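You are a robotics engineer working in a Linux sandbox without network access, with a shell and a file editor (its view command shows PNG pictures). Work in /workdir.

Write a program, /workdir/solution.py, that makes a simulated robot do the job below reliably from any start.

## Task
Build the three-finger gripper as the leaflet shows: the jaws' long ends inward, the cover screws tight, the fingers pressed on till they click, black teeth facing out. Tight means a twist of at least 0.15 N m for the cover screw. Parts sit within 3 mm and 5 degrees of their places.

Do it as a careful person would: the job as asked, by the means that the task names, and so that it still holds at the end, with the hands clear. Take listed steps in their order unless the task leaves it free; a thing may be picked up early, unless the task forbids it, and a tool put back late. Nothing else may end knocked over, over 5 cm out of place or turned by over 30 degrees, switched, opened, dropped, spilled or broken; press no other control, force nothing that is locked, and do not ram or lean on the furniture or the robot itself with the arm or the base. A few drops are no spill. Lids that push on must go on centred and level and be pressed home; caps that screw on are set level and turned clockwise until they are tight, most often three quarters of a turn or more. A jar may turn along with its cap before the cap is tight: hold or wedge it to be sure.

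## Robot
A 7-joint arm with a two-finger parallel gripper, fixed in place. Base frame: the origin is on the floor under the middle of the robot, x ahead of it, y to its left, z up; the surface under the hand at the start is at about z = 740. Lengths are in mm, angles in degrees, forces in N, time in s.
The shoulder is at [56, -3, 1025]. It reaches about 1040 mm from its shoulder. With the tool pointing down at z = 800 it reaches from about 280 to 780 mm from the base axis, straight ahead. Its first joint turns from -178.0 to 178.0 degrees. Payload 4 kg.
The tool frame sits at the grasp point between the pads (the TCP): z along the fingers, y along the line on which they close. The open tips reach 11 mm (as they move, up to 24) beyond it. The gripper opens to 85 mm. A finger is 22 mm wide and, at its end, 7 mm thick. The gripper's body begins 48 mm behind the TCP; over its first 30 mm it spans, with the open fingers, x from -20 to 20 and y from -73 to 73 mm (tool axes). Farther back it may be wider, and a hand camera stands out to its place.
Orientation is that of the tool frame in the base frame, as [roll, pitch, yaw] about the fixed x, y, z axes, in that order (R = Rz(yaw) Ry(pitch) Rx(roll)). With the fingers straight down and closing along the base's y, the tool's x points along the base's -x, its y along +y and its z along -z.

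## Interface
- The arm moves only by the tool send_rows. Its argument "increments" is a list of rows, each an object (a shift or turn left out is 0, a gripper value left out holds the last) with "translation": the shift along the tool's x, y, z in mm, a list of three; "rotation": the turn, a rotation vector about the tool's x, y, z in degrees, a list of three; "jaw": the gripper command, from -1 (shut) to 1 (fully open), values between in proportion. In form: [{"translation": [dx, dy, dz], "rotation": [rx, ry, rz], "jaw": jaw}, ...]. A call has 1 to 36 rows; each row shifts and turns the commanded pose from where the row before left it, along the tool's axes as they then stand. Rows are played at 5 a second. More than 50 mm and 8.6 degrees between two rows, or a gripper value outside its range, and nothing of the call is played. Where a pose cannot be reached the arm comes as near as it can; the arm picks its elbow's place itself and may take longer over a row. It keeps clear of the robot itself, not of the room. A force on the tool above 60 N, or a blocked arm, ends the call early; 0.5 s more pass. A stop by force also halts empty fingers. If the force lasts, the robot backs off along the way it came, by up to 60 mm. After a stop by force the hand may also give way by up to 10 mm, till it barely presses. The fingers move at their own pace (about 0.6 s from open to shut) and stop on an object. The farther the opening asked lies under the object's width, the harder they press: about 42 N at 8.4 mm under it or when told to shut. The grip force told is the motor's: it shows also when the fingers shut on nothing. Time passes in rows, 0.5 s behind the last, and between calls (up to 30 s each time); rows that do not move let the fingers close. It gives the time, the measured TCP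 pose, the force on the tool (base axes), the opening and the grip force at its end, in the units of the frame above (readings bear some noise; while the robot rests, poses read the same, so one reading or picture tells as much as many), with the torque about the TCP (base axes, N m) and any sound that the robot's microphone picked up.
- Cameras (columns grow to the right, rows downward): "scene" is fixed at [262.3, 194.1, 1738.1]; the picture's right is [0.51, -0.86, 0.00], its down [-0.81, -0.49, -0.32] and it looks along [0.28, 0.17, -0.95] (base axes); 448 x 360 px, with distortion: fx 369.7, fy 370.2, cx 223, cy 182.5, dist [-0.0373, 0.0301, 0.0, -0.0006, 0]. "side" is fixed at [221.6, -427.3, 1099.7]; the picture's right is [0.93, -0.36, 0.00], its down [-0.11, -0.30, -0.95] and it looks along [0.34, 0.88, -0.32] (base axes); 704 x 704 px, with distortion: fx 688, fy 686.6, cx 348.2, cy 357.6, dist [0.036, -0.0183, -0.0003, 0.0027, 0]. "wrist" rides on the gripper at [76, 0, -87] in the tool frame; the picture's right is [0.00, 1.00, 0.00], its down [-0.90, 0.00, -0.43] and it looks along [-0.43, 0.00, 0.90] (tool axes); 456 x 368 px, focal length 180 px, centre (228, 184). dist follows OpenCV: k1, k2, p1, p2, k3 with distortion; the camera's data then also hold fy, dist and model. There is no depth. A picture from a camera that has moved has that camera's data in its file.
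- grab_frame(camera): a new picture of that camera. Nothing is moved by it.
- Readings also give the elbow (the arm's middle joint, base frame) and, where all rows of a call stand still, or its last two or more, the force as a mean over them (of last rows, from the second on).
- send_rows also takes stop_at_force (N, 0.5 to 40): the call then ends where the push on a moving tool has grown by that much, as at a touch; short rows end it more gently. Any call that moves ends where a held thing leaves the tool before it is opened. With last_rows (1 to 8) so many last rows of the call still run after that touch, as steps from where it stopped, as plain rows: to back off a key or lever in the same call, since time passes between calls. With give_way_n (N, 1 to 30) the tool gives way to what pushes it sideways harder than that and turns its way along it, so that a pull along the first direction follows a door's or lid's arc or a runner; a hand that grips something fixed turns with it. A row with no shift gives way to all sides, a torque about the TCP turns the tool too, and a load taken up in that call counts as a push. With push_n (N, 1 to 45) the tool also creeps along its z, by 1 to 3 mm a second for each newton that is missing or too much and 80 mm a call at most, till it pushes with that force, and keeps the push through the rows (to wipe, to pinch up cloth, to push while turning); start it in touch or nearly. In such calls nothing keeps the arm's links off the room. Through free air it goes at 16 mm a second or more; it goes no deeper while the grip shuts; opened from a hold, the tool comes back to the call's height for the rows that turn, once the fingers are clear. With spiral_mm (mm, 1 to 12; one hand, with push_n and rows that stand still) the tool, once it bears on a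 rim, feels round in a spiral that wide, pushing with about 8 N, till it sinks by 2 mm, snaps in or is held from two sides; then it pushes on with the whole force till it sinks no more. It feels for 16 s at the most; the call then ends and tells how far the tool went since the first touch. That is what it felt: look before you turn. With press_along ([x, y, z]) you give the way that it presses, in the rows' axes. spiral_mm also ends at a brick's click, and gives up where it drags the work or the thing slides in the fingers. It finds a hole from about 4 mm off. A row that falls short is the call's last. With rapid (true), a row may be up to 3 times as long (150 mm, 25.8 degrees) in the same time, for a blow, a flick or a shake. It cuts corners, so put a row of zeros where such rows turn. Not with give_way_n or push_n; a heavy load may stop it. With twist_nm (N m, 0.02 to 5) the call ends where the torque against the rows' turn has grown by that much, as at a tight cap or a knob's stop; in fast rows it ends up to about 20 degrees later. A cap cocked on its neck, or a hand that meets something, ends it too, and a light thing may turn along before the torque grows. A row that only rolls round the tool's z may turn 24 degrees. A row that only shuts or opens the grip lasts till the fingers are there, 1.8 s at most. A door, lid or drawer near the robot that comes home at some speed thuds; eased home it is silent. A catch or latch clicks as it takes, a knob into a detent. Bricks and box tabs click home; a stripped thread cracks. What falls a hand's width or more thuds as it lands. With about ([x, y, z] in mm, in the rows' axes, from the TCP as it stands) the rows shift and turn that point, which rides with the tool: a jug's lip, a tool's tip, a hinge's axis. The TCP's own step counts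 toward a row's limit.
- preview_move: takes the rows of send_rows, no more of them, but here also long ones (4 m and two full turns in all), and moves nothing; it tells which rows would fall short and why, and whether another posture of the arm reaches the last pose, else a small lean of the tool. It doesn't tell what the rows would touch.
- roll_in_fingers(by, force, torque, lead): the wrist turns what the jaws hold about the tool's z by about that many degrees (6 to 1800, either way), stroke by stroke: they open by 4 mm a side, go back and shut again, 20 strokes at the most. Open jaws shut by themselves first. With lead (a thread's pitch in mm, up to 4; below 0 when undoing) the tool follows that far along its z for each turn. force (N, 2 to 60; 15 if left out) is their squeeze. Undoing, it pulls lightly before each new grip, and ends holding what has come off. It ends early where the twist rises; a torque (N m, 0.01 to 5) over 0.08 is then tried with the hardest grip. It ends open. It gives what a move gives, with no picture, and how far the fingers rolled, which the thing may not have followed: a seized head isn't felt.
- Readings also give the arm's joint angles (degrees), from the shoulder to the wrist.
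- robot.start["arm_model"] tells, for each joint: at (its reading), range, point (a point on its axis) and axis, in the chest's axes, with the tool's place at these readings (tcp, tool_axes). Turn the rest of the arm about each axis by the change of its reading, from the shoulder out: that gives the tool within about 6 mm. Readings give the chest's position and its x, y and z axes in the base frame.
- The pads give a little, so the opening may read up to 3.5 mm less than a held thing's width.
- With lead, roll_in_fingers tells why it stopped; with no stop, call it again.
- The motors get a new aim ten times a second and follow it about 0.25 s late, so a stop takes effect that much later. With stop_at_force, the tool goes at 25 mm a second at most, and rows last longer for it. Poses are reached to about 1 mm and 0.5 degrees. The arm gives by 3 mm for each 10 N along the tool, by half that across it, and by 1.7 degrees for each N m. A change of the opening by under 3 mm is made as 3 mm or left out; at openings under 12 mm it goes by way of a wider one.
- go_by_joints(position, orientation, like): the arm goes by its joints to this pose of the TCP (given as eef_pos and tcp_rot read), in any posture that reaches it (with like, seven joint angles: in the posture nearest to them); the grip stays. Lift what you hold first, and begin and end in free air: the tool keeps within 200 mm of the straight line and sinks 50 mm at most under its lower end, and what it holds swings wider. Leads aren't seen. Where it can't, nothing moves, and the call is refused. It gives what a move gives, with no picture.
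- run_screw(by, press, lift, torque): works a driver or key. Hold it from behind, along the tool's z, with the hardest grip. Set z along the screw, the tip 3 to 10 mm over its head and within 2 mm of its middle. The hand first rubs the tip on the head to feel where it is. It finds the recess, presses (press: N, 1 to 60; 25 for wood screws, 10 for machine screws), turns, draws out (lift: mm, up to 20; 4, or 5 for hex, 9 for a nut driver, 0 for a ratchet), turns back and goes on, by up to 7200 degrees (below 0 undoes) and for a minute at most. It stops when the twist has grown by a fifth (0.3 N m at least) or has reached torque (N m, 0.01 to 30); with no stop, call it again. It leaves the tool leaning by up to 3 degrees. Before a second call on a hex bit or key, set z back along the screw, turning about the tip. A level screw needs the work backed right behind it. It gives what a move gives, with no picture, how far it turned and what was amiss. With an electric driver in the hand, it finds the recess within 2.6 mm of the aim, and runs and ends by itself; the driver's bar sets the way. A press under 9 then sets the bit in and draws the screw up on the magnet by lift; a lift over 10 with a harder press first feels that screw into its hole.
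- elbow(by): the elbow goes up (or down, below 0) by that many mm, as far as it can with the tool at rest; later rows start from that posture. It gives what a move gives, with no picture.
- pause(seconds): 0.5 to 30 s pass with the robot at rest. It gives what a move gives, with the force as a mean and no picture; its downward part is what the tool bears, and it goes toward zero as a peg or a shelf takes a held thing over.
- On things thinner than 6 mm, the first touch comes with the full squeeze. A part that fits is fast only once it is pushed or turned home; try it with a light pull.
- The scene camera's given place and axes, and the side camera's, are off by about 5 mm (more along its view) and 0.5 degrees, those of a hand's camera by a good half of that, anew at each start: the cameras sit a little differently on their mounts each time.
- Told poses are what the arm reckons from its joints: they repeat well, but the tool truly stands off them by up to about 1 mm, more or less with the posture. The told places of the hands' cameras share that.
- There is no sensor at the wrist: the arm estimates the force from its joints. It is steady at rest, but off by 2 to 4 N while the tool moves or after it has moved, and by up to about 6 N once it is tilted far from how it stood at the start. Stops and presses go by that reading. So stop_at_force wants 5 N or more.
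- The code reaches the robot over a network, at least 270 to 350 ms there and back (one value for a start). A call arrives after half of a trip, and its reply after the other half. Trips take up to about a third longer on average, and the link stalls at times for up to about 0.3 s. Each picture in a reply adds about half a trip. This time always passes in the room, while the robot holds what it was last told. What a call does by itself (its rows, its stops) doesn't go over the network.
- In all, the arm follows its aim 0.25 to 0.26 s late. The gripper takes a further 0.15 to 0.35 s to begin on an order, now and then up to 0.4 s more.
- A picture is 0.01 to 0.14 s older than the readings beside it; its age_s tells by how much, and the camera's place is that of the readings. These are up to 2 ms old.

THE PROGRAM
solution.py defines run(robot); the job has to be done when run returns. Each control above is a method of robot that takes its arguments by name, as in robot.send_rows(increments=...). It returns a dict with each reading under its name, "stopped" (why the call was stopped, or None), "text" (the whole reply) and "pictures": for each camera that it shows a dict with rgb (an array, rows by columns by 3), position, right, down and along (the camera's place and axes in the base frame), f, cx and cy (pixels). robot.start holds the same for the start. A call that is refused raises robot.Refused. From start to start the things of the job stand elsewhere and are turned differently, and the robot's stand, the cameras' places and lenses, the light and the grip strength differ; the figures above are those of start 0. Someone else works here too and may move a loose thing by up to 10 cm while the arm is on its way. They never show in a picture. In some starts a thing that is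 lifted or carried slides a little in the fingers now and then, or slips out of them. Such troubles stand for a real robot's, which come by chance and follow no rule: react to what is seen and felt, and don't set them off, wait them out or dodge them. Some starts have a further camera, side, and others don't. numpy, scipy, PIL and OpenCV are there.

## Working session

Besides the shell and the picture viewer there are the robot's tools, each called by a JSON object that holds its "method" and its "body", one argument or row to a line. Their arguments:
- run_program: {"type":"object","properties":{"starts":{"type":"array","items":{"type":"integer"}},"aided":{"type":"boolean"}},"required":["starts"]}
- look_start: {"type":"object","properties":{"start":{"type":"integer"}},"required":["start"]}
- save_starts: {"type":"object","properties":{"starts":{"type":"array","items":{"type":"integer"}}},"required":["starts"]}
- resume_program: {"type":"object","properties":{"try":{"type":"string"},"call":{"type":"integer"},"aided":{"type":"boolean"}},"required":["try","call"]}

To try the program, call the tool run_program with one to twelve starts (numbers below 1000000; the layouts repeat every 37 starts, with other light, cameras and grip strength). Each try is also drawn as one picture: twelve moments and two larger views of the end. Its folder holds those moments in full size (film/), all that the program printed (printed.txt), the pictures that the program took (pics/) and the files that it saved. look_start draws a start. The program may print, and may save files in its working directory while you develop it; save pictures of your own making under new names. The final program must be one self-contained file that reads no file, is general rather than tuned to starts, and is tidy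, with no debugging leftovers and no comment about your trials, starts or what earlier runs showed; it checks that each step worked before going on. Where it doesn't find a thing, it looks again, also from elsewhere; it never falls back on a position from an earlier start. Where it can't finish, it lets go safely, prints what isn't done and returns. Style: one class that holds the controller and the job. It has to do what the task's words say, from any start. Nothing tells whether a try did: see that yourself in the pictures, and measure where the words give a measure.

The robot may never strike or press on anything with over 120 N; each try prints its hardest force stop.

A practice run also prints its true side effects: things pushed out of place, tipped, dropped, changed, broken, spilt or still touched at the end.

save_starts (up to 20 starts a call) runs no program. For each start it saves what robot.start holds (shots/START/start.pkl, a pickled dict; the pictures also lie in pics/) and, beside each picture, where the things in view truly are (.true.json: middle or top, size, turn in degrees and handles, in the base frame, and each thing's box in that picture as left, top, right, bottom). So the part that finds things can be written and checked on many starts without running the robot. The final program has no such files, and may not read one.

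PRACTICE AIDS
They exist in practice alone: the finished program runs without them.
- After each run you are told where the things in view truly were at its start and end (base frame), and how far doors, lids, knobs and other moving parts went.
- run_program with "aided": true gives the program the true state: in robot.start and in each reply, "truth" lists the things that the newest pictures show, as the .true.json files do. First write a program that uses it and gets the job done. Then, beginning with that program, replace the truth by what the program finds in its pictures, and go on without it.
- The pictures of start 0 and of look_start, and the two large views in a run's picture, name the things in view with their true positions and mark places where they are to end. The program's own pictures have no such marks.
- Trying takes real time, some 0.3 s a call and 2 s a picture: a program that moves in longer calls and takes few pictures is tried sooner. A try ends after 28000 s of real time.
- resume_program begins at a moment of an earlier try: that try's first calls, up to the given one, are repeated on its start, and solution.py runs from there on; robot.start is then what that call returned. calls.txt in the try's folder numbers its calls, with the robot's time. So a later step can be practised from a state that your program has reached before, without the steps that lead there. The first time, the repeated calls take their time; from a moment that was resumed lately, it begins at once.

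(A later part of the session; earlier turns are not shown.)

```bash
cd /workdir; cat > dev/stats.py <<'E'
import json, glob, pickle
for s in range(40):
    th={}
    for f in glob.glob(f'shots/{s}/pics/*.true.json'):
        for t in json.load(open(f))['things']:
            th[(t['name'],tuple(t['centre']))]=t
    d=pickle.load(open(f'shots/{s}/start.pkl','rb'))
    print(s,list(d['pictures']),len(th),' | '.join(f"{n.split()[-1]} {c[0]:.0f},{c[1]:.0f},{c[2]:.0f} y{t['yaw']:.0f}"+(f" t{t['tilt']}" if t['tilt'] else '') for (n,c),t in sorted(th.items())))
E
python3 dev/stats.py
```

```text
0 ['scene', 'wrist', 'side'] 14 jaw 359,38,757 y-33 | jaw 462,225,757 y-91 | jaw 624,113,757 y-92 | ring 456,454,744 y-145 | screw 700,70,773 y-90 | screw 700,106,773 y-90 | screw 700,142,773 y-90 | cover 616,577,750 y-2 | finger 584,205,750 y-93 t93 | finger 678,268,750 y-143 t93 | finger 684,424,750 y-157 t93 | piston 459,316,772 y-107 | cone 480,681,747 y-31 | key 700,8,800 y180
1 ['scene', 'wrist', 'side'] 13 jaw 437,72,757 y-71 | jaw 601,-189,757 y-180 | jaw 797,-142,757 y17 | ring 404,157,744 y166 | screw 700,-130,773 y-90 | screw 700,-94,773 y-90 | screw 700,-58,773 y-90 | cover 668,466,750 y-85 | finger 513,11,750 y110 t93 | finger 666,158,750 y-152 t93 | finger 689,36,750 y-79 t93 | piston 416,384,772 y8 | cone 552,338,747 y170
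2 ['scene', 'wrist', 'side'] 13 jaw 412,-182,757 y-23 | jaw 423,-37,757 y-63 | jaw 581,-244,757 y-62 | ring 609,461,744 y-78 | screw 700,-130,773 y-90 | screw 700,-94,773 y-90 | screw 700,-58,773 y-90 | cover 648,282,750 y-107 | finger 502,-33,750 y-59 t93 | finger 555,-111,750 y160 t93 | finger 645,-34,750 y-173 t93 | piston 478,552,772 y-40 | cone 448,331,747 y-160
3 ['scene', 'wrist', 'side'] 14 jaw 569,-66,757 y67 | jaw 623,-159,757 y-123 | jaw 719,49,757 y100 | ring 442,70,744 y69 | screw 700,-130,773 y-90 | screw 700,-94,773 y-90 | screw 700,-58,773 y-90 | cover 743,364,750 y15 | finger 397,-147,750 y146 t93 | finger 561,-2,750 y-75 t93 | finger 684,-310,750 y75 t93 | piston 636,-8,772 y46 | cone 446,413,747 y11 | key 700,-192,800 y-180
4 ['scene', 'wrist', 'side'] 14 jaw 444,-91,757 y157 | jaw 452,-196,757 y124 | jaw 597,-381,757 y-144 | ring 442,238,744 y125 | screw 700,-230,773 y-90 | screw 700,-194,773 y-90 | screw 700,-158,773 y-90 | cover 624,248,750 y109 | finger 441,-307,750 y169 t93 | finger 612,-196,750 y-169 t93 | finger 746,103,750 y-26 t93 | piston 621,401,772 y166 | cone 397,348,747 y79 | key 700,-292,800 y-180
5 ['scene', 'wrist', 'side'] 13 jaw 524,-9,757 y-79 | jaw 578,107,757 y170 | jaw 673,139,757 y91 | ring 446,329,744 y-83 | screw 700,-30,773 y-90 | screw 700,6,773 y-90 | screw 700,42,773 y-90 | cover 684,371,750 y106 | finger 420,105,750 y-133 t93 | finger 506,-126,750 y-166 t93 | finger 693,212,750 y-128 t93 | piston 432,245,772 y-111 | cone 541,349,747 y15
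6 ['scene', 'wrist', 'side'] 13 jaw 430,254,757 y-24 | jaw 602,95,757 y71 | jaw 669,253,757 y-86 | ring 454,641,744 y-144 | screw 700,70,773 y-90 | screw 700,106,773 y-90 | screw 700,142,773 y-90 | cover 634,550,750 y-45 | finger 446,110,750 y-78 t93 | finger 526,29,750 y104 t93 | finger 579,405,750 y59 t93 | piston 381,424,772 y-85 | cone 481,426,747 y-115
7 ['scene', 'wrist', 'side'] 14 jaw 413,78,757 y168 | jaw 561,60,757 y-164 | jaw 674,-113,757 y-16 | ring 478,581,744 y170 | screw 750,20,773 y-90 | screw 750,56,773 y-90 | screw 750,92,773 y-90 | cover 680,486,750 y85 | finger 538,121,750 y-173 t93 | finger 766,205,750 y20 t93 | finger 775,344,750 y-170 t93 | piston 479,311,772 y2 | cone 552,554,747 y104 | key 750,-42,800 y-180
8 ['scene', 'wrist', 'side'] 15 jaw 489,71,757 y-57 | jaw 641,7,757 y22 | jaw 700,284,757 y-79 | ring 426,280,744 y-179 | screw 700,-30,773 y-90 | screw 700,6,773 y-90 | screw 700,42,773 y-90 | cover 592,426,750 y96 | finger 499,-160,750 y115 t93 | finger 509,-19,750 y-66 t93 | finger 591,88,750 y-67 t93 | leaflet 850,149,873 y-89 | piston 686,156,772 y-32 | cone 447,507,747 y-105 | key 700,-92,800 y-180
9 ['scene', 'wrist', 'side'] 14 jaw 474,-23,757 y-77 | jaw 578,84,757 y-142 | jaw 648,54,757 y60 | ring 433,263,744 y-30 | screw 700,-30,773 y-90 | screw 700,6,773 y-90 | screw 700,42,773 y-90 | cover 617,508,750 y-130 | finger 600,-60,750 y-11 t93 | finger 628,-169,750 y-62 t93 | finger 698,252,750 y-79 t93 | piston 438,156,772 y-56 | cone 430,430,747 y42 | key 700,-92,800 y-180
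10 ['scene', 'wrist', 'side'] 13 jaw 637,-47,757 y36 | jaw 640,100,757 y-121 | jaw 695,250,757 y-119 | ring 398,319,744 y-144 | screw 700,-30,773 y-90 | screw 700,6,773 y-90 | screw 700,42,773 y-90 | cover 606,365,750 y100 | finger 440,174,750 y-157 t93 | finger 464,-109,750 y-63 t93 | finger 587,92,750 y-2 t93 | piston 337,410,772 y-152 | cone 617,474,747 y156
11 ['scene', 'wrist', 'side'] 14 jaw 482,297,757 y102 | jaw 523,26,757 y101 | jaw 823,38,757 y2 | ring 346,384,744 y-171 | screw 700,70,773 y-90 | screw 700,106,773 y-90 | screw 700,142,773 y-90 | cover 590,476,750 y177 | finger 519,162,750 y68 t93 | finger 655,161,750 y60 t93 | finger 724,253,750 y-46 t93 | piston 416,241,772 y59 | cone 690,364,747 y97 | key 700,8,800 y-180
12 ['scene', 'wrist', 'side'] 13 jaw 508,8,757 y9 | jaw 535,-55,757 y-174 | jaw 727,27,757 y-105 | ring 577,253,744 y159 | screw 700,-130,773 y-90 | screw 700,-94,773 y-90 | screw 700,-58,773 y-90 | cover 400,184,750 y-116 | finger 511,-247,750 y50 t93 | finger 581,-223,750 y-17 t93 | finger 680,171,750 y178 t93 | piston 760,210,772 y169 | cone 702,354,747 y11
13 ['scene', 'wrist', 'side'] 14 jaw 514,143,757 y82 | jaw 533,-195,757 y99 | jaw 621,72,757 y-125 | ring 449,237,744 y91 | screw 750,-30,773 y-90 | screw 750,6,773 y-90 | screw 750,42,773 y-90 | cover 683,403,750 y-131 | finger 536,-27,750 y-73 t93 | finger 716,-46,750 y45 t93 | finger 720,127,750 y177 t93 | piston 414,348,772 y-98 | cone 529,419,747 y170 | key 750,-92,800 y180
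14 ['scene', 'wrist', 'side'] 14 jaw 462,30,757 y-151 | jaw 608,-85,757 y-138 | jaw 710,46,757 y-92 | ring 667,216,744 y-55 | screw 700,-130,773 y-90 | screw 700,-94,773 y-90 | screw 700,-58,773 y-90 | cover 514,425,750 y25 | finger 439,-92,750 y91 t93 | finger 662,-276,750 y18 t93 | finger 749,322,750 y39 t93 | piston 604,-13,772 y24 | cone 552,231,747 y10 | key 700,-192,800 y-180
15 ['scene', 'wrist', 'side'] 13 jaw 496,-8,757 y128 | jaw 509,138,757 y157 | jaw 772,87,757 y78 | ring 558,391,744 y-155 | screw 700,20,773 y-90 | screw 700,56,773 y-90 | screw 700,92,773 y-90 | cover 595,640,750 y-38 | finger 560,-86,750 y18 t93 | finger 606,92,750 y45 t93 | finger 660,17,750 y70 t93 | piston 304,434,772 y-109 | cone 406,217,747 y54
16 ['scene', 'wrist', 'side'] 13 jaw 389,108,757 y-107 | jaw 492,64,757 y66 | jaw 508,-14,757 y-92 | ring 473,433,744 y81 | screw 700,70,773 y-90 | screw 700,106,773 y-90 | screw 700,142,773 y-90 | cover 611,518,750 y-4 | finger 476,233,750 y37 t93 | finger 487,135,750 y-6 t93 | finger 856,94,750 y-85 t93 | piston 594,188,772 y135 | cone 725,388,747 y147
17 ['scene', 'wrist', 'side'] 13 jaw 405,-1,757 y13 | jaw 504,-53,757 y96 | jaw 588,337,757 y-72 | ring 673,430,744 y-72 | screw 700,-30,773 y-90 | screw 700,6,773 y-90 | screw 700,42,773 y-90 | cover 626,570,750 y-60 | finger 555,100,750 y144 t93 | finger 613,3,750 y10 t93 | finger 778,16,750 y152 t93 | piston 439,372,772 y60 | cone 500,561,747 y-16
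18 ['scene', 'wrist', 'side'] 13 jaw 418,205,757 y24 | jaw 434,47,757 y-132 | jaw 566,-134,757 y-62 | ring 328,342,744 y-67 | screw 700,-30,773 y-90 | screw 700,6,773 y-90 | screw 700,42,773 y-90 | cover 639,493,750 y-101 | finger 428,313,750 y-120 t93 | finger 565,-66,750 y-63 t93 | finger 744,107,750 y110 t93 | piston 568,338,772 y23 | cone 492,413,747 y143
19 ['scene', 'wrist', 'side'] 14 jaw 437,150,757 y164 | jaw 473,1,757 y61 | jaw 736,168,757 y37 | ring 412,212,744 y-79 | screw 700,-30,773 y-90 | screw 700,6,773 y-90 | screw 700,42,773 y-90 | cover 652,561,750 y140 | finger 381,-92,750 y-22 t93 | finger 541,-118,750 y139 t93 | finger 577,103,750 y99 t93 | piston 703,404,772 y-5 | cone 408,495,747 y-42 | key 700,-92,800 y-180
20 ['scene', 'wrist', 'side'] 14 jaw 425,221,757 y23 | jaw 456,315,757 y126 | jaw 610,57,757 y-54 | ring 684,146,744 y18 | screw 700,-30,773 y-90 | screw 700,6,773 y-90 | screw 700,42,773 y-90 | cover 744,367,750 y0 | finger 536,-33,750 y77 t93 | finger 650,-43,750 y-141 t93 | finger 743,35,750 y155 t93 | piston 647,486,772 y22 | cone 610,320,747 y83 | key 700,-92,800 y180
21 ['scene', 'wrist', 'side'] 13 jaw 458,97,757 y-48 | jaw 466,-40,757 y-127 | jaw 599,-128,757 y-73 | ring 720,108,744 y50 | screw 700,-130,773 y-90 | screw 700,-94,773 y-90 | screw 700,-58,773 y-90 | cover 729,392,750 y137 | finger 477,-202,750 y112 t93 | finger 552,-48,750 y-180 t93 | finger 637,1,750 y134 t93 | piston 576,454,772 y-124 | cone 466,267,747 y148
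22 ['scene', 'wrist', 'side'] 13 jaw 475,360,757 y10 | jaw 597,-78,757 y-143 | jaw 634,489,757 y129 | ring 348,497,744 y-45 | screw 700,70,773 y-90 | screw 700,106,773 y-90 | screw 700,142,773 y-90 | cover 385,677,750 y52 | finger 497,-103,750 y-29 t93 | finger 551,131,750 y177 t93 | finger 729,281,750 y-8 t93 | piston 416,208,772 y-153 | cone 500,534,747 y156
23 ['scene', 'wrist', 'side'] 13 jaw 458,-228,757 y50 | jaw 582,8,757 y179 | jaw 679,181,757 y-95 | ring 577,208,744 y-66 | screw 700,-130,773 y-90 | screw 700,-94,773 y-90 | screw 700,-58,773 y-90 | cover 682,419,750 y93 | finger 461,180,750 y123 t93 | finger 649,-9,750 y-168 t93 | finger 732,85,750 y102 t93 | piston 525,-82,772 y-38 | cone 436,414,747 y98
24 ['scene', 'wrist', 'side'] 14 jaw 523,-270,757 y4 | jaw 708,157,757 y-61 | jaw 726,216,757 y-65 | ring 442,226,744 y96 | screw 700,-80,773 y-90 | screw 700,-44,773 y-90 | screw 700,-8,773 y-90 | cover 682,349,750 y-75 | finger 432,-86,750 y-141 t93 | finger 472,128,750 y-20 t93 | finger 572,51,750 y-75 t93 | piston 586,513,772 y13 | cone 467,562,747 y67 | key 700,-142,800 y-180
25 ['scene', 'wrist', 'side'] 13 jaw 227,-300,757 y87 | jaw 371,-473,757 y162 | jaw 385,-383,757 y155 | ring 602,-208,744 y-126 | screw 474,-587,773 y-135 | screw 499,-562,773 y-135 | screw 525,-536,773 y-135 | cover 761,-118,750 y-27 | finger 280,-404,750 y35 t93 | finger 454,-409,750 y136 t93 | finger 601,-477,750 y-138 t93 | piston 675,-270,772 y158 | cone 473,-225,747 y-49
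26 ['scene', 'wrist', 'side'] 14 jaw 377,96,757 y-146 | jaw 448,341,757 y-68 | jaw 733,118,757 y-12 | ring 367,376,744 y96 | screw 700,-30,773 y-90 | screw 700,6,773 y-90 | screw 700,42,773 y-90 | cover 712,290,750 y15 | finger 410,10,750 y-177 t93 | finger 474,95,750 y-68 t93 | finger 654,-37,750 y58 t93 | piston 435,190,772 y133 | cone 633,471,747 y-145 | key 700,-92,800 y-180
27 ['scene', 'wrist', 'side'] 13 jaw 413,-33,757 y-104 | jaw 626,234,757 y51 | jaw 681,160,757 y54 | ring 347,265,744 y-37 | screw 700,-130,773 y-90 | screw 700,-94,773 y-90 | screw 700,-58,773 y-90 | cover 416,127,750 y-123 | finger 558,-18,750 y-129 t93 | finger 583,-146,750 y129 t93 | finger 730,90,750 y-87 t93 | piston 725,241,772 y-119 | cone 664,463,747 y155
28 ['scene', 'wrist', 'side'] 14 jaw 556,-202,757 y-83 | jaw 632,15,757 y164 | jaw 688,135,757 y102 | ring 448,318,744 y90 | screw 700,-30,773 y-90 | screw 700,6,773 y-90 | screw 700,42,773 y-90 | cover 673,411,750 y-55 | finger 372,-59,750 y-112 t93 | finger 689,243,750 y14 t93 | finger 737,144,750 y-173 t93 | piston 356,429,772 y35 | cone 506,435,747 y48 | key 700,-92,800 y-180
29 ['scene', 'wrist', 'side'] 14 jaw 541,-130,757 y-20 | jaw 576,-188,757 y71 | jaw 643,-128,757 y170 | ring 515,121,744 y173 | screw 700,-230,773 y-90 | screw 700,-194,773 y-90 | screw 700,-158,773 y-90 | cover 673,237,750 y-62 | finger 450,-47,750 y-173 t93 | finger 453,-388,750 y143 t93 | finger 617,-307,750 y-151 t93 | piston 388,326,772 y-169 | cone 434,22,747 y-168 | key 700,-292,800 y-180
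30 ['scene', 'wrist', 'side'] 13 jaw 426,168,757 y-177 | jaw 505,88,757 y-168 | jaw 580,-113,757 y94 | ring 473,545,744 y33 | screw 700,-30,773 y-90 | screw 700,6,773 y-90 | screw 700,42,773 y-90 | cover 390,296,750 y55 | finger 357,15,750 y69 t93 | finger 614,-12,750 y-105 t93 | finger 703,249,750 y48 t93 | piston 714,156,772 y-67 | cone 592,333,747 y-9
31 ['scene', 'wrist', 'side'] 13 jaw 423,106,757 y8 | jaw 587,-76,757 y-21 | jaw 734,-197,757 y157 | ring 384,301,744 y-59 | screw 700,-30,773 y-90 | screw 700,6,773 y-90 | screw 700,42,773 y-90 | cover 636,415,750 y-174 | finger 436,-163,750 y73 t93 | finger 685,241,750 y49 t93 | finger 746,59,750 y80 t93 | piston 681,149,772 y0 | cone 472,161,747 y170
32 ['scene', 'wrist', 'side'] 14 jaw 436,140,757 y-172 | jaw 652,-136,757 y-24 | jaw 706,242,757 y-56 | ring 529,441,744 y117 | screw 700,-30,773 y-90 | screw 700,6,773 y-90 | screw 700,42,773 y-90 | cover 664,481,750 y116 | finger 504,32,750 y-32 t93 | finger 514,315,750 y-47 t93 | finger 603,-55,750 y-177 t93 | piston 468,223,772 y165 | cone 329,404,747 y16 | key 700,-92,800 y-180
33 ['scene', 'wrist', 'side'] 14 jaw 556,-40,757 y-40 | jaw 616,1,757 y-53 | jaw 743,153,757 y-75 | ring 591,511,744 y26 | screw 700,-130,773 y-90 | screw 700,-94,773 y-90 | screw 700,-58,773 y-90 | cover 687,282,750 y-117 | finger 551,-216,750 y51 t93 | finger 690,145,750 y168 t93 | finger 744,19,750 y69 t93 | piston 497,235,772 y12 | cone 512,430,747 y115 | key 700,-192,800 y-180
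34 ['scene', 'wrist', 'side'] 14 jaw 319,132,757 y-76 | jaw 526,-48,757 y90 | jaw 810,145,757 y57 | ring 443,671,744 y81 | screw 700,70,773 y-90 | screw 700,106,773 y-90 | screw 700,142,773 y-90 | cover 422,330,750 y61 | finger 342,203,750 y-104 t93 | finger 442,187,750 y73 t93 | finger 514,112,750 y-153 t93 | piston 507,537,772 y-150 | cone 635,618,747 y-140 | key 700,8,800 y-180
35 ['scene', 'wrist', 'side'] 14 jaw 399,0,757 y-180 | jaw 449,158,757 y-117 | jaw 510,63,757 y-79 | ring 615,446,744 y-90 | screw 700,-30,773 y-90 | screw 700,6,773 y-90 | screw 700,42,773 y-90 | cover 609,642,750 y-125 | finger 382,73,750 y157 t93 | finger 688,306,750 y-35 t93 | finger 778,-22,750 y-109 t93 | piston 600,360,772 y-78 | cone 404,427,747 y-5 | key 700,-92,800 y-180
36 ['scene', 'wrist', 'side'] 13 jaw 661,-133,757 y127 | jaw 739,217,757 y-72 | jaw 750,78,757 y-39 | ring 453,567,744 y54 | screw 700,20,773 y-90 | screw 700,56,773 y-90 | screw 700,92,773 y-90 | cover 689,413,750 y-8 | finger 500,-46,750 y-124 t93 | finger 523,90,750 y109 t93 | finger 631,110,750 y-54 t93 | piston 461,272,772 y-158 | cone 406,412,747 y-94
37 ['scene', 'wrist', 'side'] 14 jaw 359,38,757 y-33 | jaw 462,225,757 y-91 | jaw 624,113,757 y-92 | ring 455,455,744 y-145 | screw 700,70,773 y-90 | screw 700,106,773 y-90 | screw 700,142,773 y-90 | cover 616,577,750 y-2 | finger 583,205,750 y-93 t93 | finger 678,268,750 y-143 t93 | finger 684,425,750 y-157 t93 | piston 459,317,772 y-107 | cone 480,681,747 y-31 | key 700,8,800 y-180
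38 ['scene', 'wrist', 'side'] 13 jaw 437,72,757 y-71 | jaw 601,-188,757 y-180 | jaw 797,-142,757 y17 | ring 403,157,744 y166 | screw 700,-130,773 y-90 | screw 700,-94,773 y-90 | screw 700,-58,773 y-90 | cover 668,466,750 y-85 | finger 513,11,750 y110 t93 | finger 666,158,750 y-152 t93 | finger 689,36,750 y-79 t93 | piston 416,384,772 y8 | cone 552,339,747 y170
39 ['scene', 'wrist', 'side'] 14 jaw 412,-182,757 y-23 | jaw 423,-37,757 y-63 | jaw 581,-244,757 y-62 | ring 610,460,744 y-78 | screw 700,-130,773 y-90 | screw 700,-94,773 y-90 | screw 700,-58,773 y-90 | cover 648,282,750 y-107 | finger 502,-33,750 y-59 t93 | finger 555,-112,750 y160 t93 | finger 645,-35,750 y-173 t93 | piston 479,551,772 y-40 | cone 448,331,747 y-160 | key 700,-192,800 y180
```

```bash
cd /workdir; cat > dev/mosaic2.py <<'E'
import pickle, numpy as np, cv2
ims=[]
for s in range(20,36):
    d=pickle.load(open(f'shots/{s}/start.pkl','rb'))
    im=d['pictures']['scene']['rgb'][:,:,::-1].copy()
    cv2.putText(im,str(s),(5,25),0,0.8,(0,0,255),2)
    ims.append(im)
cv2.imwrite('view/scene_all2.png',np.vstack([np.hstack(ims[i:i+4]) for i in range(0,16,4)]))
ims=[]
for s in (9,11,16,19):
    d=pickle.load(open(f'shots/{s}/start.pkl','rb'))
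    im=d['pictures']['side']['rgb'][:,:,::-1].copy()
    ims.append(im)
cv2.imwrite('view/side_all.png',np.vstack([np.hstack(ims[i:i+2]) for i in range(0,4,2)]))
E
python3 dev/mosaic2.py
```

```text
(no output)
```

View /workdir/view/side_all.png

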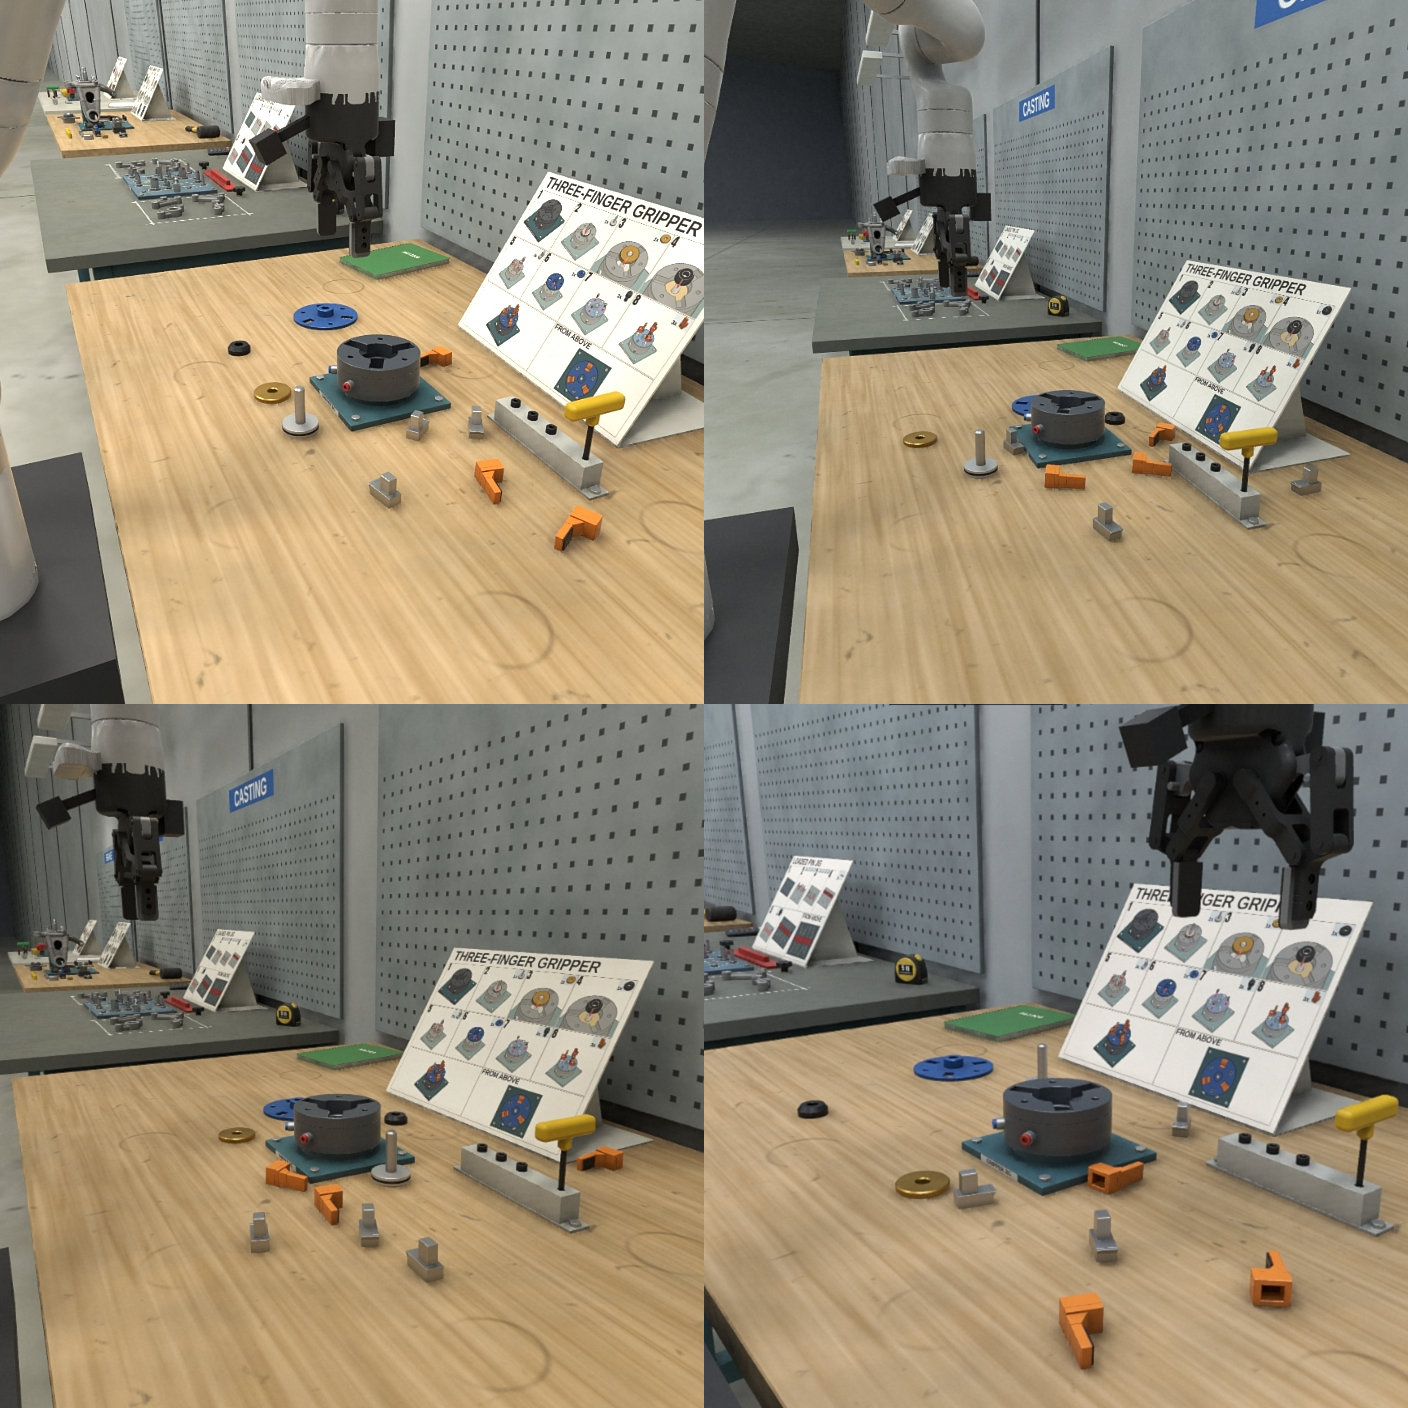

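```bash
cd /workdir; cat > dev/lib0.py <<'E'
import numpy as np, cv2, pickle
from scipy.spatial.transform import Rotation as Rot

def R_of(rpy): return Rot.from_euler('xyz', rpy, degrees=True).as_matrix()
def Rz(a): return Rot.from_euler('z', a, degrees=True).as_matrix()
def Ry(a): return Rot.from_euler('y', a, degrees=True).as_matrix()
def Rx(a): return Rot.from_euler('x', a, degrees=True).as_matrix()
DOWN = np.diag([-1., 1, -1])
CAM = np.array([76., 0, -87]); CAMZ = np.array([-0.43, 0, 0.903])

class Arm:
    def __init__(s, robot):
        s.r = robot; s.last = robot.start
        s.p = np.array(s.last['eef_pos'], float); s.R = R_of(s.last['tcp_rot']); s.n = 0
    def sync(s):
        s.p = np.array(s.last['eef_pos'], float); s.R = R_of(s.last['tcp_rot'])
    def rows(s, p, R, step=40., ang=8., jaw=None):
        p = np.array(p, float)
        rv = Rot.from_matrix(s.R.T @ R).as_rotvec(degrees=True)
        n = int(max(1, np.ceil(np.linalg.norm(p - s.p) / step), np.ceil(np.linalg.norm(rv) / ang)))
        d = (p - s.p) / n; out = []; Rc = s.R
        for i in range(n):
            row = {'translation': (Rc.T @ d).tolist(), 'rotation': (rv / n).tolist()}
            if jaw is not None: row['jaw'] = jaw
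            out.append(row); Rc = Rc @ Rot.from_rotvec(rv / n, degrees=True).as_matrix()
        s.p, s.R = p, R
        return out
    def send(s, rows, **kw):
        for i in range(0, len(rows), 36):
            s.last = s.r.send_rows(increments=rows[i:i+36], **kw)
            if s.last['stopped']:
                print('STOP', s.last['stopped']); s.sync(); break
        return s.last
    def go(s, p, R=None, step=40., ang=8., jaw=None, **kw):
        return s.send(s.rows(p, s.R if R is None else R, step, ang, jaw), **kw)
    def show(s, tag=''):
        l = s.last
        er = Rot.from_matrix(R_of(l['tcp_rot']) @ s.R.T).as_rotvec(degrees=True)
        print(tag, 't', l['t'], 'pos', l['eef_pos'], 'err', (np.array(l['eef_pos']) - s.p).round(1), er.round(1), 'F', l['ft_force'], 'T', l['wrist_torque'], 'w', l['grip_width'], l['gripper_force'], 'q', l['joint angles'], flush=True)
    def snap(s, name, cam='wrist'):
        g = s.r.grab_frame(camera=cam)
        pic = g['pictures'][cam]
        pickle.dump({'pic': pic, 'truth': g.get('truth'), 'pos': s.last['eef_pos'], 'rot': s.last['tcp_rot']}, open(f'{name}.pkl', 'wb'))
        cv2.imwrite(f'{name}.png', pic['rgb'][:, :, ::-1])
        return g
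    def look(s, target, dist, yaw=0., lean=0.):
        R = Rz(yaw) @ Ry(-lean) @ DOWN
        p = np.array(target) - R @ (CAM + CAMZ * dist)
        return p, R
E
cat dev/lib0.py > solution.py; cat >> solution.py <<'E'

def run(robot):
    a = Arm(robot)
    print(robot.start.get('truth'))
    a.go([500, 300, 1050]); a.show(); print(a.last['text']); print(a.last.keys(), a.last['pictures'].keys())
    g = a.snap('over'); print(g['text'], g.keys(), g.get('truth'))
    for i, (y, z, x) in enumerate([(430, 930, 880), (350, 930, 880), (270, 930, 880), (430, 850, 835), (350, 850, 835), (270, 850, 835)]):
        p, R = a.look([x, y, z], 190, 0, 35)
        a.go(p, R); a.show(); a.snap(f'leaf{i}')
    a.go([550, 300, 1000], DOWN)
    for nm, t, d in (('housing', [570, 330, 800], 190), ('piston', [459, 316, 760], 210), ('ring', [456, 454, 745], 180), ('cone', [480, 681, 747], 180), ('cover', [616, 577, 750], 180), ('finger', [684, 424, 750], 200), ('jaw', [359, 38, 757], 180), ('rack', [700, 106, 780], 190)):
        p, R = a.look(t, d, 0, 0)
        a.go([a.p[0], a.p[1], 920]); a.go([p[0], p[1], 920]); a.go(p, R); a.show(nm); a.snap(nm)
    a.go([a.p[0], a.p[1], 950])
E
```

```text
(no output)
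```

{"method": "run_program", "body": {
  "starts": [0],
  "aided": true
}}

```text
start 0: the program ran to its end; ended at 67 s after 48 calls; force stops 0; side effects: none; picture: runs/004_start0/film.png
truly, at the start (base frame, mm): gripper piston middle [459.0, 316.0, 772.0], turned -107.0 degrees; bronze gland ring middle [456.0, 454.0, 744.0], turned -145.0 degrees; wedge cone middle [480.0, 681.0, 747.0], turned -31.0 degrees; gripper cover middle [616.0, 577.0, 750.0], turned -2.0 degrees; base jaw middle [462.0, 225.0, 757.0], turned -91.0 degrees; base jaw middle [359.0, 38.0, 757.0], turned -33.0 degrees; base jaw middle [624.0, 113.0, 757.0], turned -92.0 degrees; gripper finger middle [684.0, 424.0, 750.0], turned -157.0 degrees; cover screw middle [700.0, 142.0, 773.0], turned -90.0 degrees; gripper finger middle [584.0, 205.0, 750.0], turned -93.0 degrees; cover screw middle [700.0, 106.0, 773.0], turned -90.0 degrees; gripper finger middle [678.0, 268.0, 750.0], turned -143.0 degrees; cover screw middle [700.0, 70.0, 773.0], turned -90.0 degrees; yellow t-handle hex key middle [700.0, 8.0, 800.0], turned 180.0 degrees
truly, at the end (base frame, mm): gripper piston middle [459.0, 316.0, 772.0], turned -107.0 degrees; bronze gland ring middle [456.0, 454.0, 744.0], turned -145.0 degrees; wedge cone middle [480.0, 681.0, 747.0], turned -31.0 degrees; gripper cover middle [616.0, 577.0, 750.0], turned -2.0 degrees; base jaw middle [462.0, 225.0, 757.0], turned -91.0 degrees; base jaw middle [359.0, 38.0, 757.0], turned -33.0 degrees; base jaw middle [624.0, 113.0, 757.0], turned -92.0 degrees; gripper finger middle [684.0, 424.0, 750.0], turned -157.0 degrees; cover screw middle [700.0, 142.0, 773.0], turned -90.0 degrees; gripper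 finger middle [584.0, 205.0, 750.0], turned -93.0 degrees; cover screw middle [700.0, 106.0, 773.0], turned -90.0 degrees; gripper finger middle [678.0, 268.0, 750.0], turned -143.0 degrees; cover screw middle [700.0, 70.0, 773.0], turned -90.0 degrees; yellow t-handle hex key middle [700.0, 8.0, 800.0], turned 180.0 degrees
aw': 180.0, 'tilt': 0, 'foot_top_z': [744.0, 856.0]}]
 t 5.5 pos [771.4, 407.6, 1004.4] err [-55.4 -22.4   8.4] [0.2 5.5 0.1] F [-1.1, 1.4, -1.5] T [-0.3, -0.21, 0.06] w 85.2 0.1 q [34.9, 69.7, -47.4, 4.0, 64.0, 83.7, 143.8]
 t 8.4 pos [770.9, 328.6, 1003.7] err [-55.9 -21.4   7.7] [0.3 5.5 0.2] F [-0.7, 0.8, -0.9] T [-0.23, -0.17, 0.16] w 85.2 0.0 q [17.6, 58.5, -48.7, 38.1, 61.2, 73.0, 132.2]
 t 10.2 pos [771.1, 248.8, 1003.4] err [-55.7 -21.2   7.4] [0.3 5.4 0.2] F [-0.1, 1.3, -0.9] T [-0.33, -0.14, 0.0] w 85.2 0.0 q [6.2, 53.2, -49.9, 51.9, 59.1, 66.7, 132.1]
 t 13.2 pos [719.2, 407.9, 930.5] err [-62.6 -22.1  14.5] [0.3 5.5 0.2] F [-1.3, 1.3, -1.8] T [-0.33, -0.4, -0.04] w 85.2 0.0 q [24.7, 60.7, -44.3, 46.9, 63.8, 67.3, 117.6]
 t 15.5 pos [719.2, 328.6, 928.5] err [-62.6 -21.4  12.5] [0.2 5.5 0.1] F [-0.7, 1.4, -1.4] T [-0.34, -0.22, 0.08] w 85.2 0.1 q [13.6, 55.2, -46.4, 62.4, 64.9, 61.0, 115.0]
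 t 17.1 pos [718.8, 249.0, 929.1] err [-63.  -21.   13.1] [0.3 5.4 0.3] F [-1.5, 1.8, 0.2] T [-0.49, -0.26, 0.0] w 85.2 0.1 q [3.3, 50.6, -47.0, 73.2, 64.3, 54.6, 116.3]
housing t 22.9 pos [499.5, 308.7, 918.6] err [-64.8 -21.3  34. ] [0.2 5.5 0.2] F [-1.7, -0.4, 0.5] T [-0.11, -0.24, 0.1] w 85.2 0.0 q [7.3, 52.2, -57.2, 71.0, 37.8, 80.7, 119.4]
piston t 27.2 pos [377.8, 294.1, 907.9] err [-66.9 -21.9  45.3] [0.1 5.5 0.2] F [-0.5, -0.2, -1.1] T [0.05, 0.03, 0.18] w 85.2 0.0 q [4.1, 42.7, -60.9, 95.6, 34.5, 67.8, 106.7]
ring t 31.8 pos [384.2, 432.6, 866.3] err [-70.4 -21.4  45.8] [0.1 5.5 0.2] F [0.5, 0.1, -0.9] T [0.01, 0.01, 0.07] w 85.2 0.1 q [24.8, 54.8, -54.3, 76.0, 38.8, 71.9, 100.8]
cone t 37.7 pos [399.7, 582.7, 866.8] err [-78.9 -98.3  44.3] [0.1 5.4 0.1] F [-1.4, -0.9, -0.8] T [0.07, 0.02, 0.2] w 85.2 0.0 q [47.4, 69.2, -48.5, 32.0, 39.3, 90.1, 109.3]
cover t 43.3 pos [534.9, 478.1, 856.0] err [-79.7 -98.9  30.5] [0.4 5.4 0.1] F [-1.5, 0.9, -1.9] T [-0.21, -0.15, 0.16] w 85.2 0.0 q [33.7, 70.4, -47.9, 30.7, 39.7, 90.8, 124.1]
finger t 48.7 pos [596.2, 325.7, 867.5] err [-77.8 -98.3  23.9] [0.3 5.3 0.1] F [-0.9, 0.7, -0.3] T [-0.25, -0.14, -0.02] w 85.2 0.1 q [14.4, 63.4, -48.5, 48.6, 38.4, 84.8, 131.6]
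jaw t 56.8 pos [281.6, -61.0, 882.8] err [-76.  -99.   50.3] [0.4 5.5 0.1] F [-2.4, -0.5, -0.2] T [0.07, -0.37, 0.13] w 85.2 0.0 q [-72.8, 31.1, -79.6, 131.7, 37.1, 54.7, 148.3]
rack t 64.1 pos [619.4, 7.7, 884.8] err [-74.9 -98.3  20.2] [0.4 5.3 0.1] F [-1.3, 0.0, -1.3] T [0.1, -0.14, 0.18] w 85.2 0.0 q [-24.1, 58.8, -60.0, 66.8, 46.0, 83.5, 150.5]
```

```bash
cd /workdir; ls -R runs/004_start0 | head -70; cut -c1-400 runs/004_start0/printed.txt | head -50; cat runs/004_start0/calls.txt | cut -c1-250 | head -20
```

```text
runs/004_start0:
calls.txt
cone.pkl
cone.png
cover.pkl
cover.png
film
film.png
finger.pkl
finger.png
housing.pkl
housing.png
jaw.pkl
jaw.png
leaf0.pkl
leaf0.png
leaf1.pkl
leaf1.png
leaf2.pkl
leaf2.png
leaf3.pkl
leaf3.png
leaf4.pkl
leaf4.png
leaf5.pkl
leaf5.png
over.pkl
over.png
pics
piston.pkl
piston.png
printed.txt
rack.pkl
rack.png
ring.pkl
ring.png
solution.py

runs/004_start0/film:
00_0s.png
01_6s.png
02_13s.png
03_20s.png
04_26s.png
05_32s.png
06_38s.png
07_43s.png
08_49s.png
09_55s.png
10_62s.png
11_67s.png

runs/004_start0/pics:
000_scene.json
000_scene.png
000_side.json
000_side.png
000_wrist.json
000_wrist.png
002_wrist.json
002_wrist.png
005_wrist.json
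005_wrist.png
007_wrist.json
007_wrist.png
009_wrist.json
009_wrist.png
012_wrist.json
012_wrist.png
014_wrist.json
[{'name': 'gripper piston', 'centre': [459.0, 316.0, 772.0], 'size': [49.0, 49.0, 65.0], 'yaw': -107.0, 'tilt': 0, 'foot_top_z': [740.0, 805.0]}, {'name': 'bronze gland ring', 'centre': [456.0, 454.0, 744.0], 'size': [55.0, 55.0, 8.0], 'yaw': -145.0, 'tilt': 0, 'foot_top_z': [740.0, 748.0]}, {'name': 'wedge cone', 'centre': [480.0, 681.0, 747.0], 'size': [38.0, 38.0, 14.0], 'yaw': -31.0, 'tilt': 0
 t 2.3 pos [500.4, 300.9, 1049.6] err [ 0.4  0.9 -0.4] [-0.2  0.2 -0. ] F [-0.1, 0.1, -0.5] T [-0.13, -0.02, 0.04] w 85.2 0.0 q [6.9, 45.5, -67.3, 61.1, 41.4, 95.9, 118.8]
t: 2.3
eef_pos: [500.4, 300.9, 1049.6]
tcp_rot: [-179.7, -0.1, 180.0]
ft_force: [-0.1, 0.1, -0.5]
wrist_torque: [-0.13, -0.02, 0.04]
grip_width: 85.2
gripper_force: 0.0
joint angles: [6.9, 45.5, -67.3, 61.1, 41.4, 95.9, 118.8]
elbow: [354.7, 26.0, 1324.3]
joints allow a turn about the tool's z of: [330.0, -70.0]
chest position: [-0.0, 0.0, 1024.7]
chest axes: [[1.0, 0.0001, 0.0], [-0.0001, 1.0, 0.0], [0.0, 0.0, 1.0]]
dict_keys(['stopped', 'text', 't', 'eef_pos', 'tcp_rot', 'ft_force', 'wrist_torque', 'grip_width', 'gripper_force', 'joint angles', 'elbow', "joints allow a turn about the tool's z of", 'chest position', 'chest axes', 'truth', 'pictures']) dict_keys([])
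taken dict_keys(['stopped', 'text', 'taken', 'truth', 'pictures']) [{'name': 'gripper piston', 'centre': [459.0, 316.0, 772.0], 'size': [49.0, 49.0, 65.0], 'yaw': -107.0, 'tilt': 0, 'foot_top_z': [740.0, 805.0]}, {'name': 'bronze gland ring', 'centre': [456.0, 454.0, 744.0], 'size': [55.0, 55.0, 8.0], 'yaw': -145.0, 'tilt': 0, 'foot_top_z': [740.0, 748.0]}, {'name': 'wedge cone', 'centre': [480.0,
 t 5.5 pos [771.4, 407.6, 1004.4] err [-55.4 -22.4   8.4] [0.2 5.5 0.1] F [-1.1, 1.4, -1.5] T [-0.3, -0.21, 0.06] w 85.2 0.1 q [34.9, 69.7, -47.4, 4.0, 64.0, 83.7, 143.8]
 t 8.4 pos [770.9, 328.6, 1003.7] err [-55.9 -21.4   7.7] [0.3 5.5 0.2] F [-0.7, 0.8, -0.9] T [-0.23, -0.17, 0.16] w 85.2 0.0 q [17.6, 58.5, -48.7, 38.1, 61.2, 73.0, 132.2]
 t 10.2 pos [771.1, 248.8, 1003.4] err [-55.7 -21.2   7.4] [0.3 5.4 0.2] F [-0.1, 1.3, -0.9] T [-0.33, -0.14, 0.0] w 85.2 0.0 q [6.2, 53.2, -49.9, 51.9, 59.1, 66.7, 132.1]
 t 13.2 pos [719.2, 407.9, 930.5] err [-62.6 -22.1  14.5] [0.3 5.5 0.2] F [-1.3, 1.3, -1.8] T [-0.33, -0.4, -0.04] w 85.2 0.0 q [24.7, 60.7, -44.3, 46.9, 63.8, 67.3, 117.6]
 t 15.5 pos [719.2, 328.6, 928.5] err [-62.6 -21.4  12.5] [0.2 5.5 0.1] F [-0.7, 1.4, -1.4] T [-0.34, -0.22, 0.08] w 85.2 0.1 q [13.6, 55.2, -46.4, 62.4, 64.9, 61.0, 115.0]
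 t 17.1 pos [718.8, 249.0, 929.1] err [-63.  -21.   13.1] [0.3 5.4 0.3] F [-1.5, 1.8, 0.2] T [-0.49, -0.26, 0.0] w 85.2 0.1 q [3.3, 50.6, -47.0, 73.2, 64.3, 54.6, 116.3]
housing t 22.9 pos [499.5, 308.7, 918.6] err [-64.8 -21.3  34. ] [0.2 5.5 0.2] F [-1.7, -0.4, 0.5] T [-0.11, -0.24, 0.1] w 85.2 0.0 q [7.3, 52.2, -57.2, 71.0, 37.8, 80.7, 119.4]
piston t 27.2 pos [377.8, 294.1, 907.9] err [-66.9 -21.9  45.3] [0.1 5.5 0.2] F [-0.5, -0.2, -1.1] T [0.05, 0.03, 0.18] w 85.2 0.0 q [4.1, 42.7, -60.9, 95.6, 34.5, 67.8, 106.7]
ring t 31.8 pos [384.2, 432.6, 866.3] err [-70.4 -21.4  45.8] [0.1 5.5 0.2] F [0.5, 0.1, -0.9] T [0.01, 0.01, 0.07] w 85.2 0.1 q [24.8, 54.8, -54.3, 76.0, 38.8, 71.9, 100.8]
cone t 37.7 pos [399.7, 582.7, 866.8] err [-78.9 -98.3  44.3] [0.1 5.4 0.1] F [-1.4, -0.9, -0.8] T [0.07, 0.02, 0.2] w 85.2 0.0 q [47.4, 69.2, -48.5, 32.0, 39.3, 90.1, 109.3]
cover t 43.3 pos [534.9, 478.1, 856.0] err [-79.7 -98.9  30.5] [0.4 5.4 0.1] F [-1.5, 0.9, -1.9] T [-0.21, -0.15, 0.16] w 85.2 0.0 q [33.7, 70.4, -47.9, 30.7, 39.7, 90.8, 124.1]
finger t 48.7 pos [596.2, 325.7, 867.5] err [-77.8 -98.3  23.9] [0.3 5.3 0.1] F [-0.9, 0.7, -0.3] T [-0.25, -0.14, -0.02] w 85.2 0.1 q [14.4, 63.4, -48.5, 48.6, 38.4, 84.8, 131.6]
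jaw t 56.8 pos [281.6, -61.0, 882.8] err [-76.  -99.   50.3] [0.4 5.5 0.1] F [-2.4, -0.5, -0.2] T [0.07, -0.37, 0.13] w 85.2 0.0 q [-72.8, 31.1, -79.6, 131.7, 37.1, 54.7, 148.3]
rack t 64.1 pos [619.4, 7.7, 884.8] err [-74.9 -98.3  20.2] [0.4 5.3 0.1] F [-1.3, 0.0, -1.3] T [0.1, -0.14, 0.18] w 85.2 0.0 q [-24.1, 58.8, -60.0, 66.8, 46.0, 83.5, 150.5]
1 2.3 s send_rows
2 2.6 s grab_frame
3 5.5 s send_rows
4 5.8 s grab_frame
5 8.4 s send_rows
6 8.7 s grab_frame
7 10.2 s send_rows
8 10.4 s grab_frame
9 13.2 s send_rows
10 13.4 s grab_frame
11 15.5 s send_rows
12 15.8 s grab_frame
13 17.1 s send_rows
14 17.4 s grab_frame
15 19.8 s send_rows
16 20.9 s send_rows
17 21.9 s send_rows
18 22.9 s send_rows
19 23.2 s grab_frame
20 24.4 s send_rows
```

View /workdir/runs/004_start0/film.png

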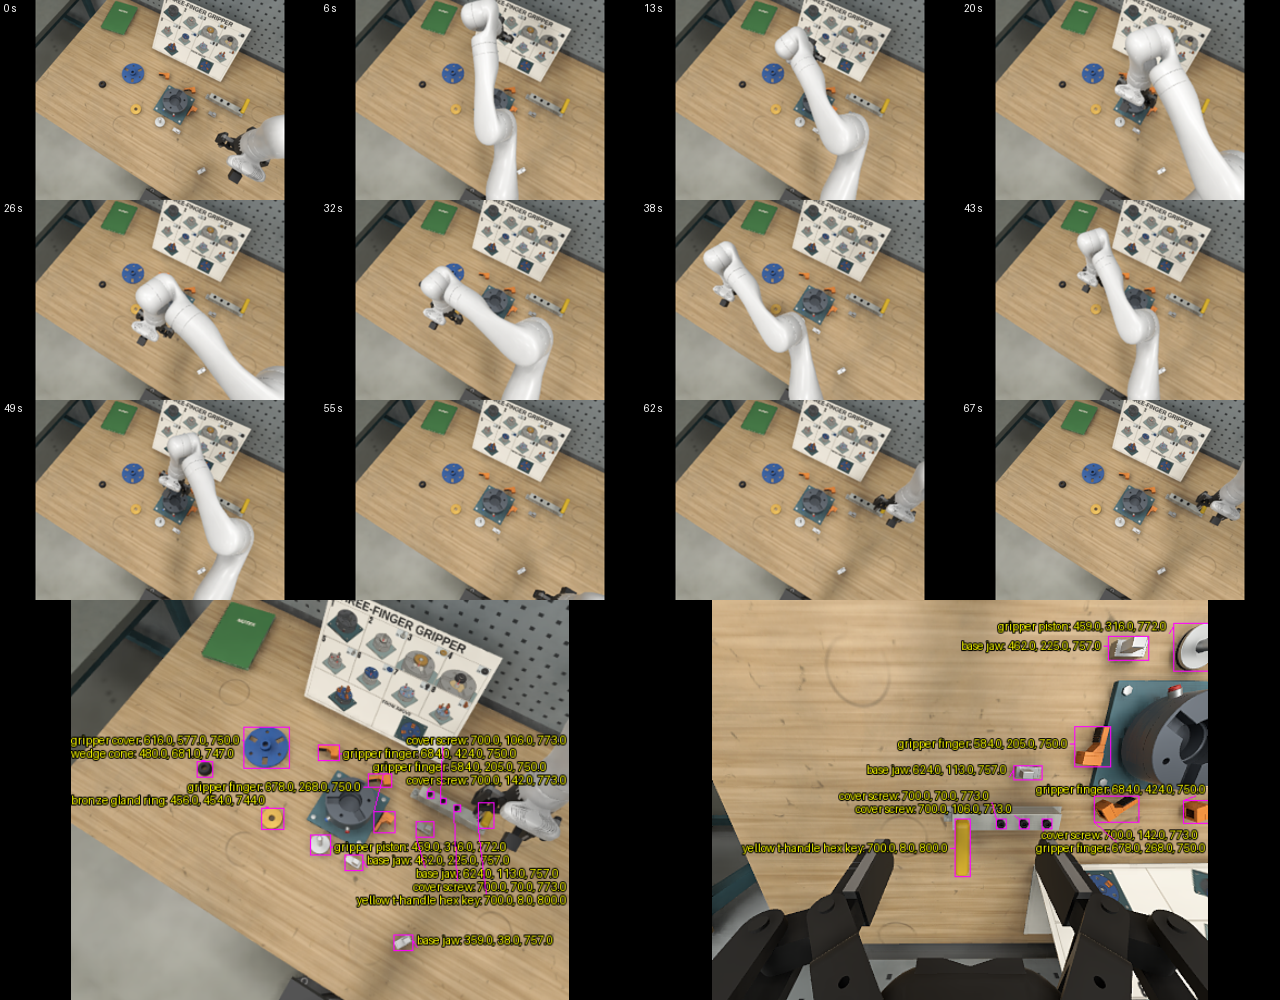

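```bash
cd /workdir; cat > dev/tile.py <<'E'
import sys, cv2, numpy as np
out, cols, sc = sys.argv[1], int(sys.argv[2]), float(sys.argv[3])
ims=[]
for f in sys.argv[4:]:
    crop=None
    if ':' in f: f,c=f.split(':'); crop=list(map(int,c.split(',')))
    im=cv2.imread(f)
    if crop: im=im[crop[1]:crop[3],crop[0]:crop[2]]
    im=cv2.resize(im,None,fx=sc,fy=sc,interpolation=cv2.INTER_CUBIC if sc>1 else cv2.INTER_AREA)
    cv2.putText(im,f.split('/')[-1][:-4],(4,14),0,0.5,(0,0,255),1)
    ims.append(im)
h=max(i.shape[0] for i in ims); w=max(i.shape[1] for i in ims)
ims=[np.pad(i,((0,h-i.shape[0]),(0,w-i.shape[1]),(0,0))) for i in ims]
while len(ims)%cols: ims.append(np.zeros_like(ims[0]))
cv2.imwrite(out,np.vstack([np.hstack(ims[i:i+cols]) for i in range(0,len(ims),cols)]))
E
R=runs/004_start0; python3 dev/tile.py view/a.png 2 2 $R/leaf1.png $R/leaf2.png $R/leaf4.png $R/leaf5.png
```

```text
(no output)
```

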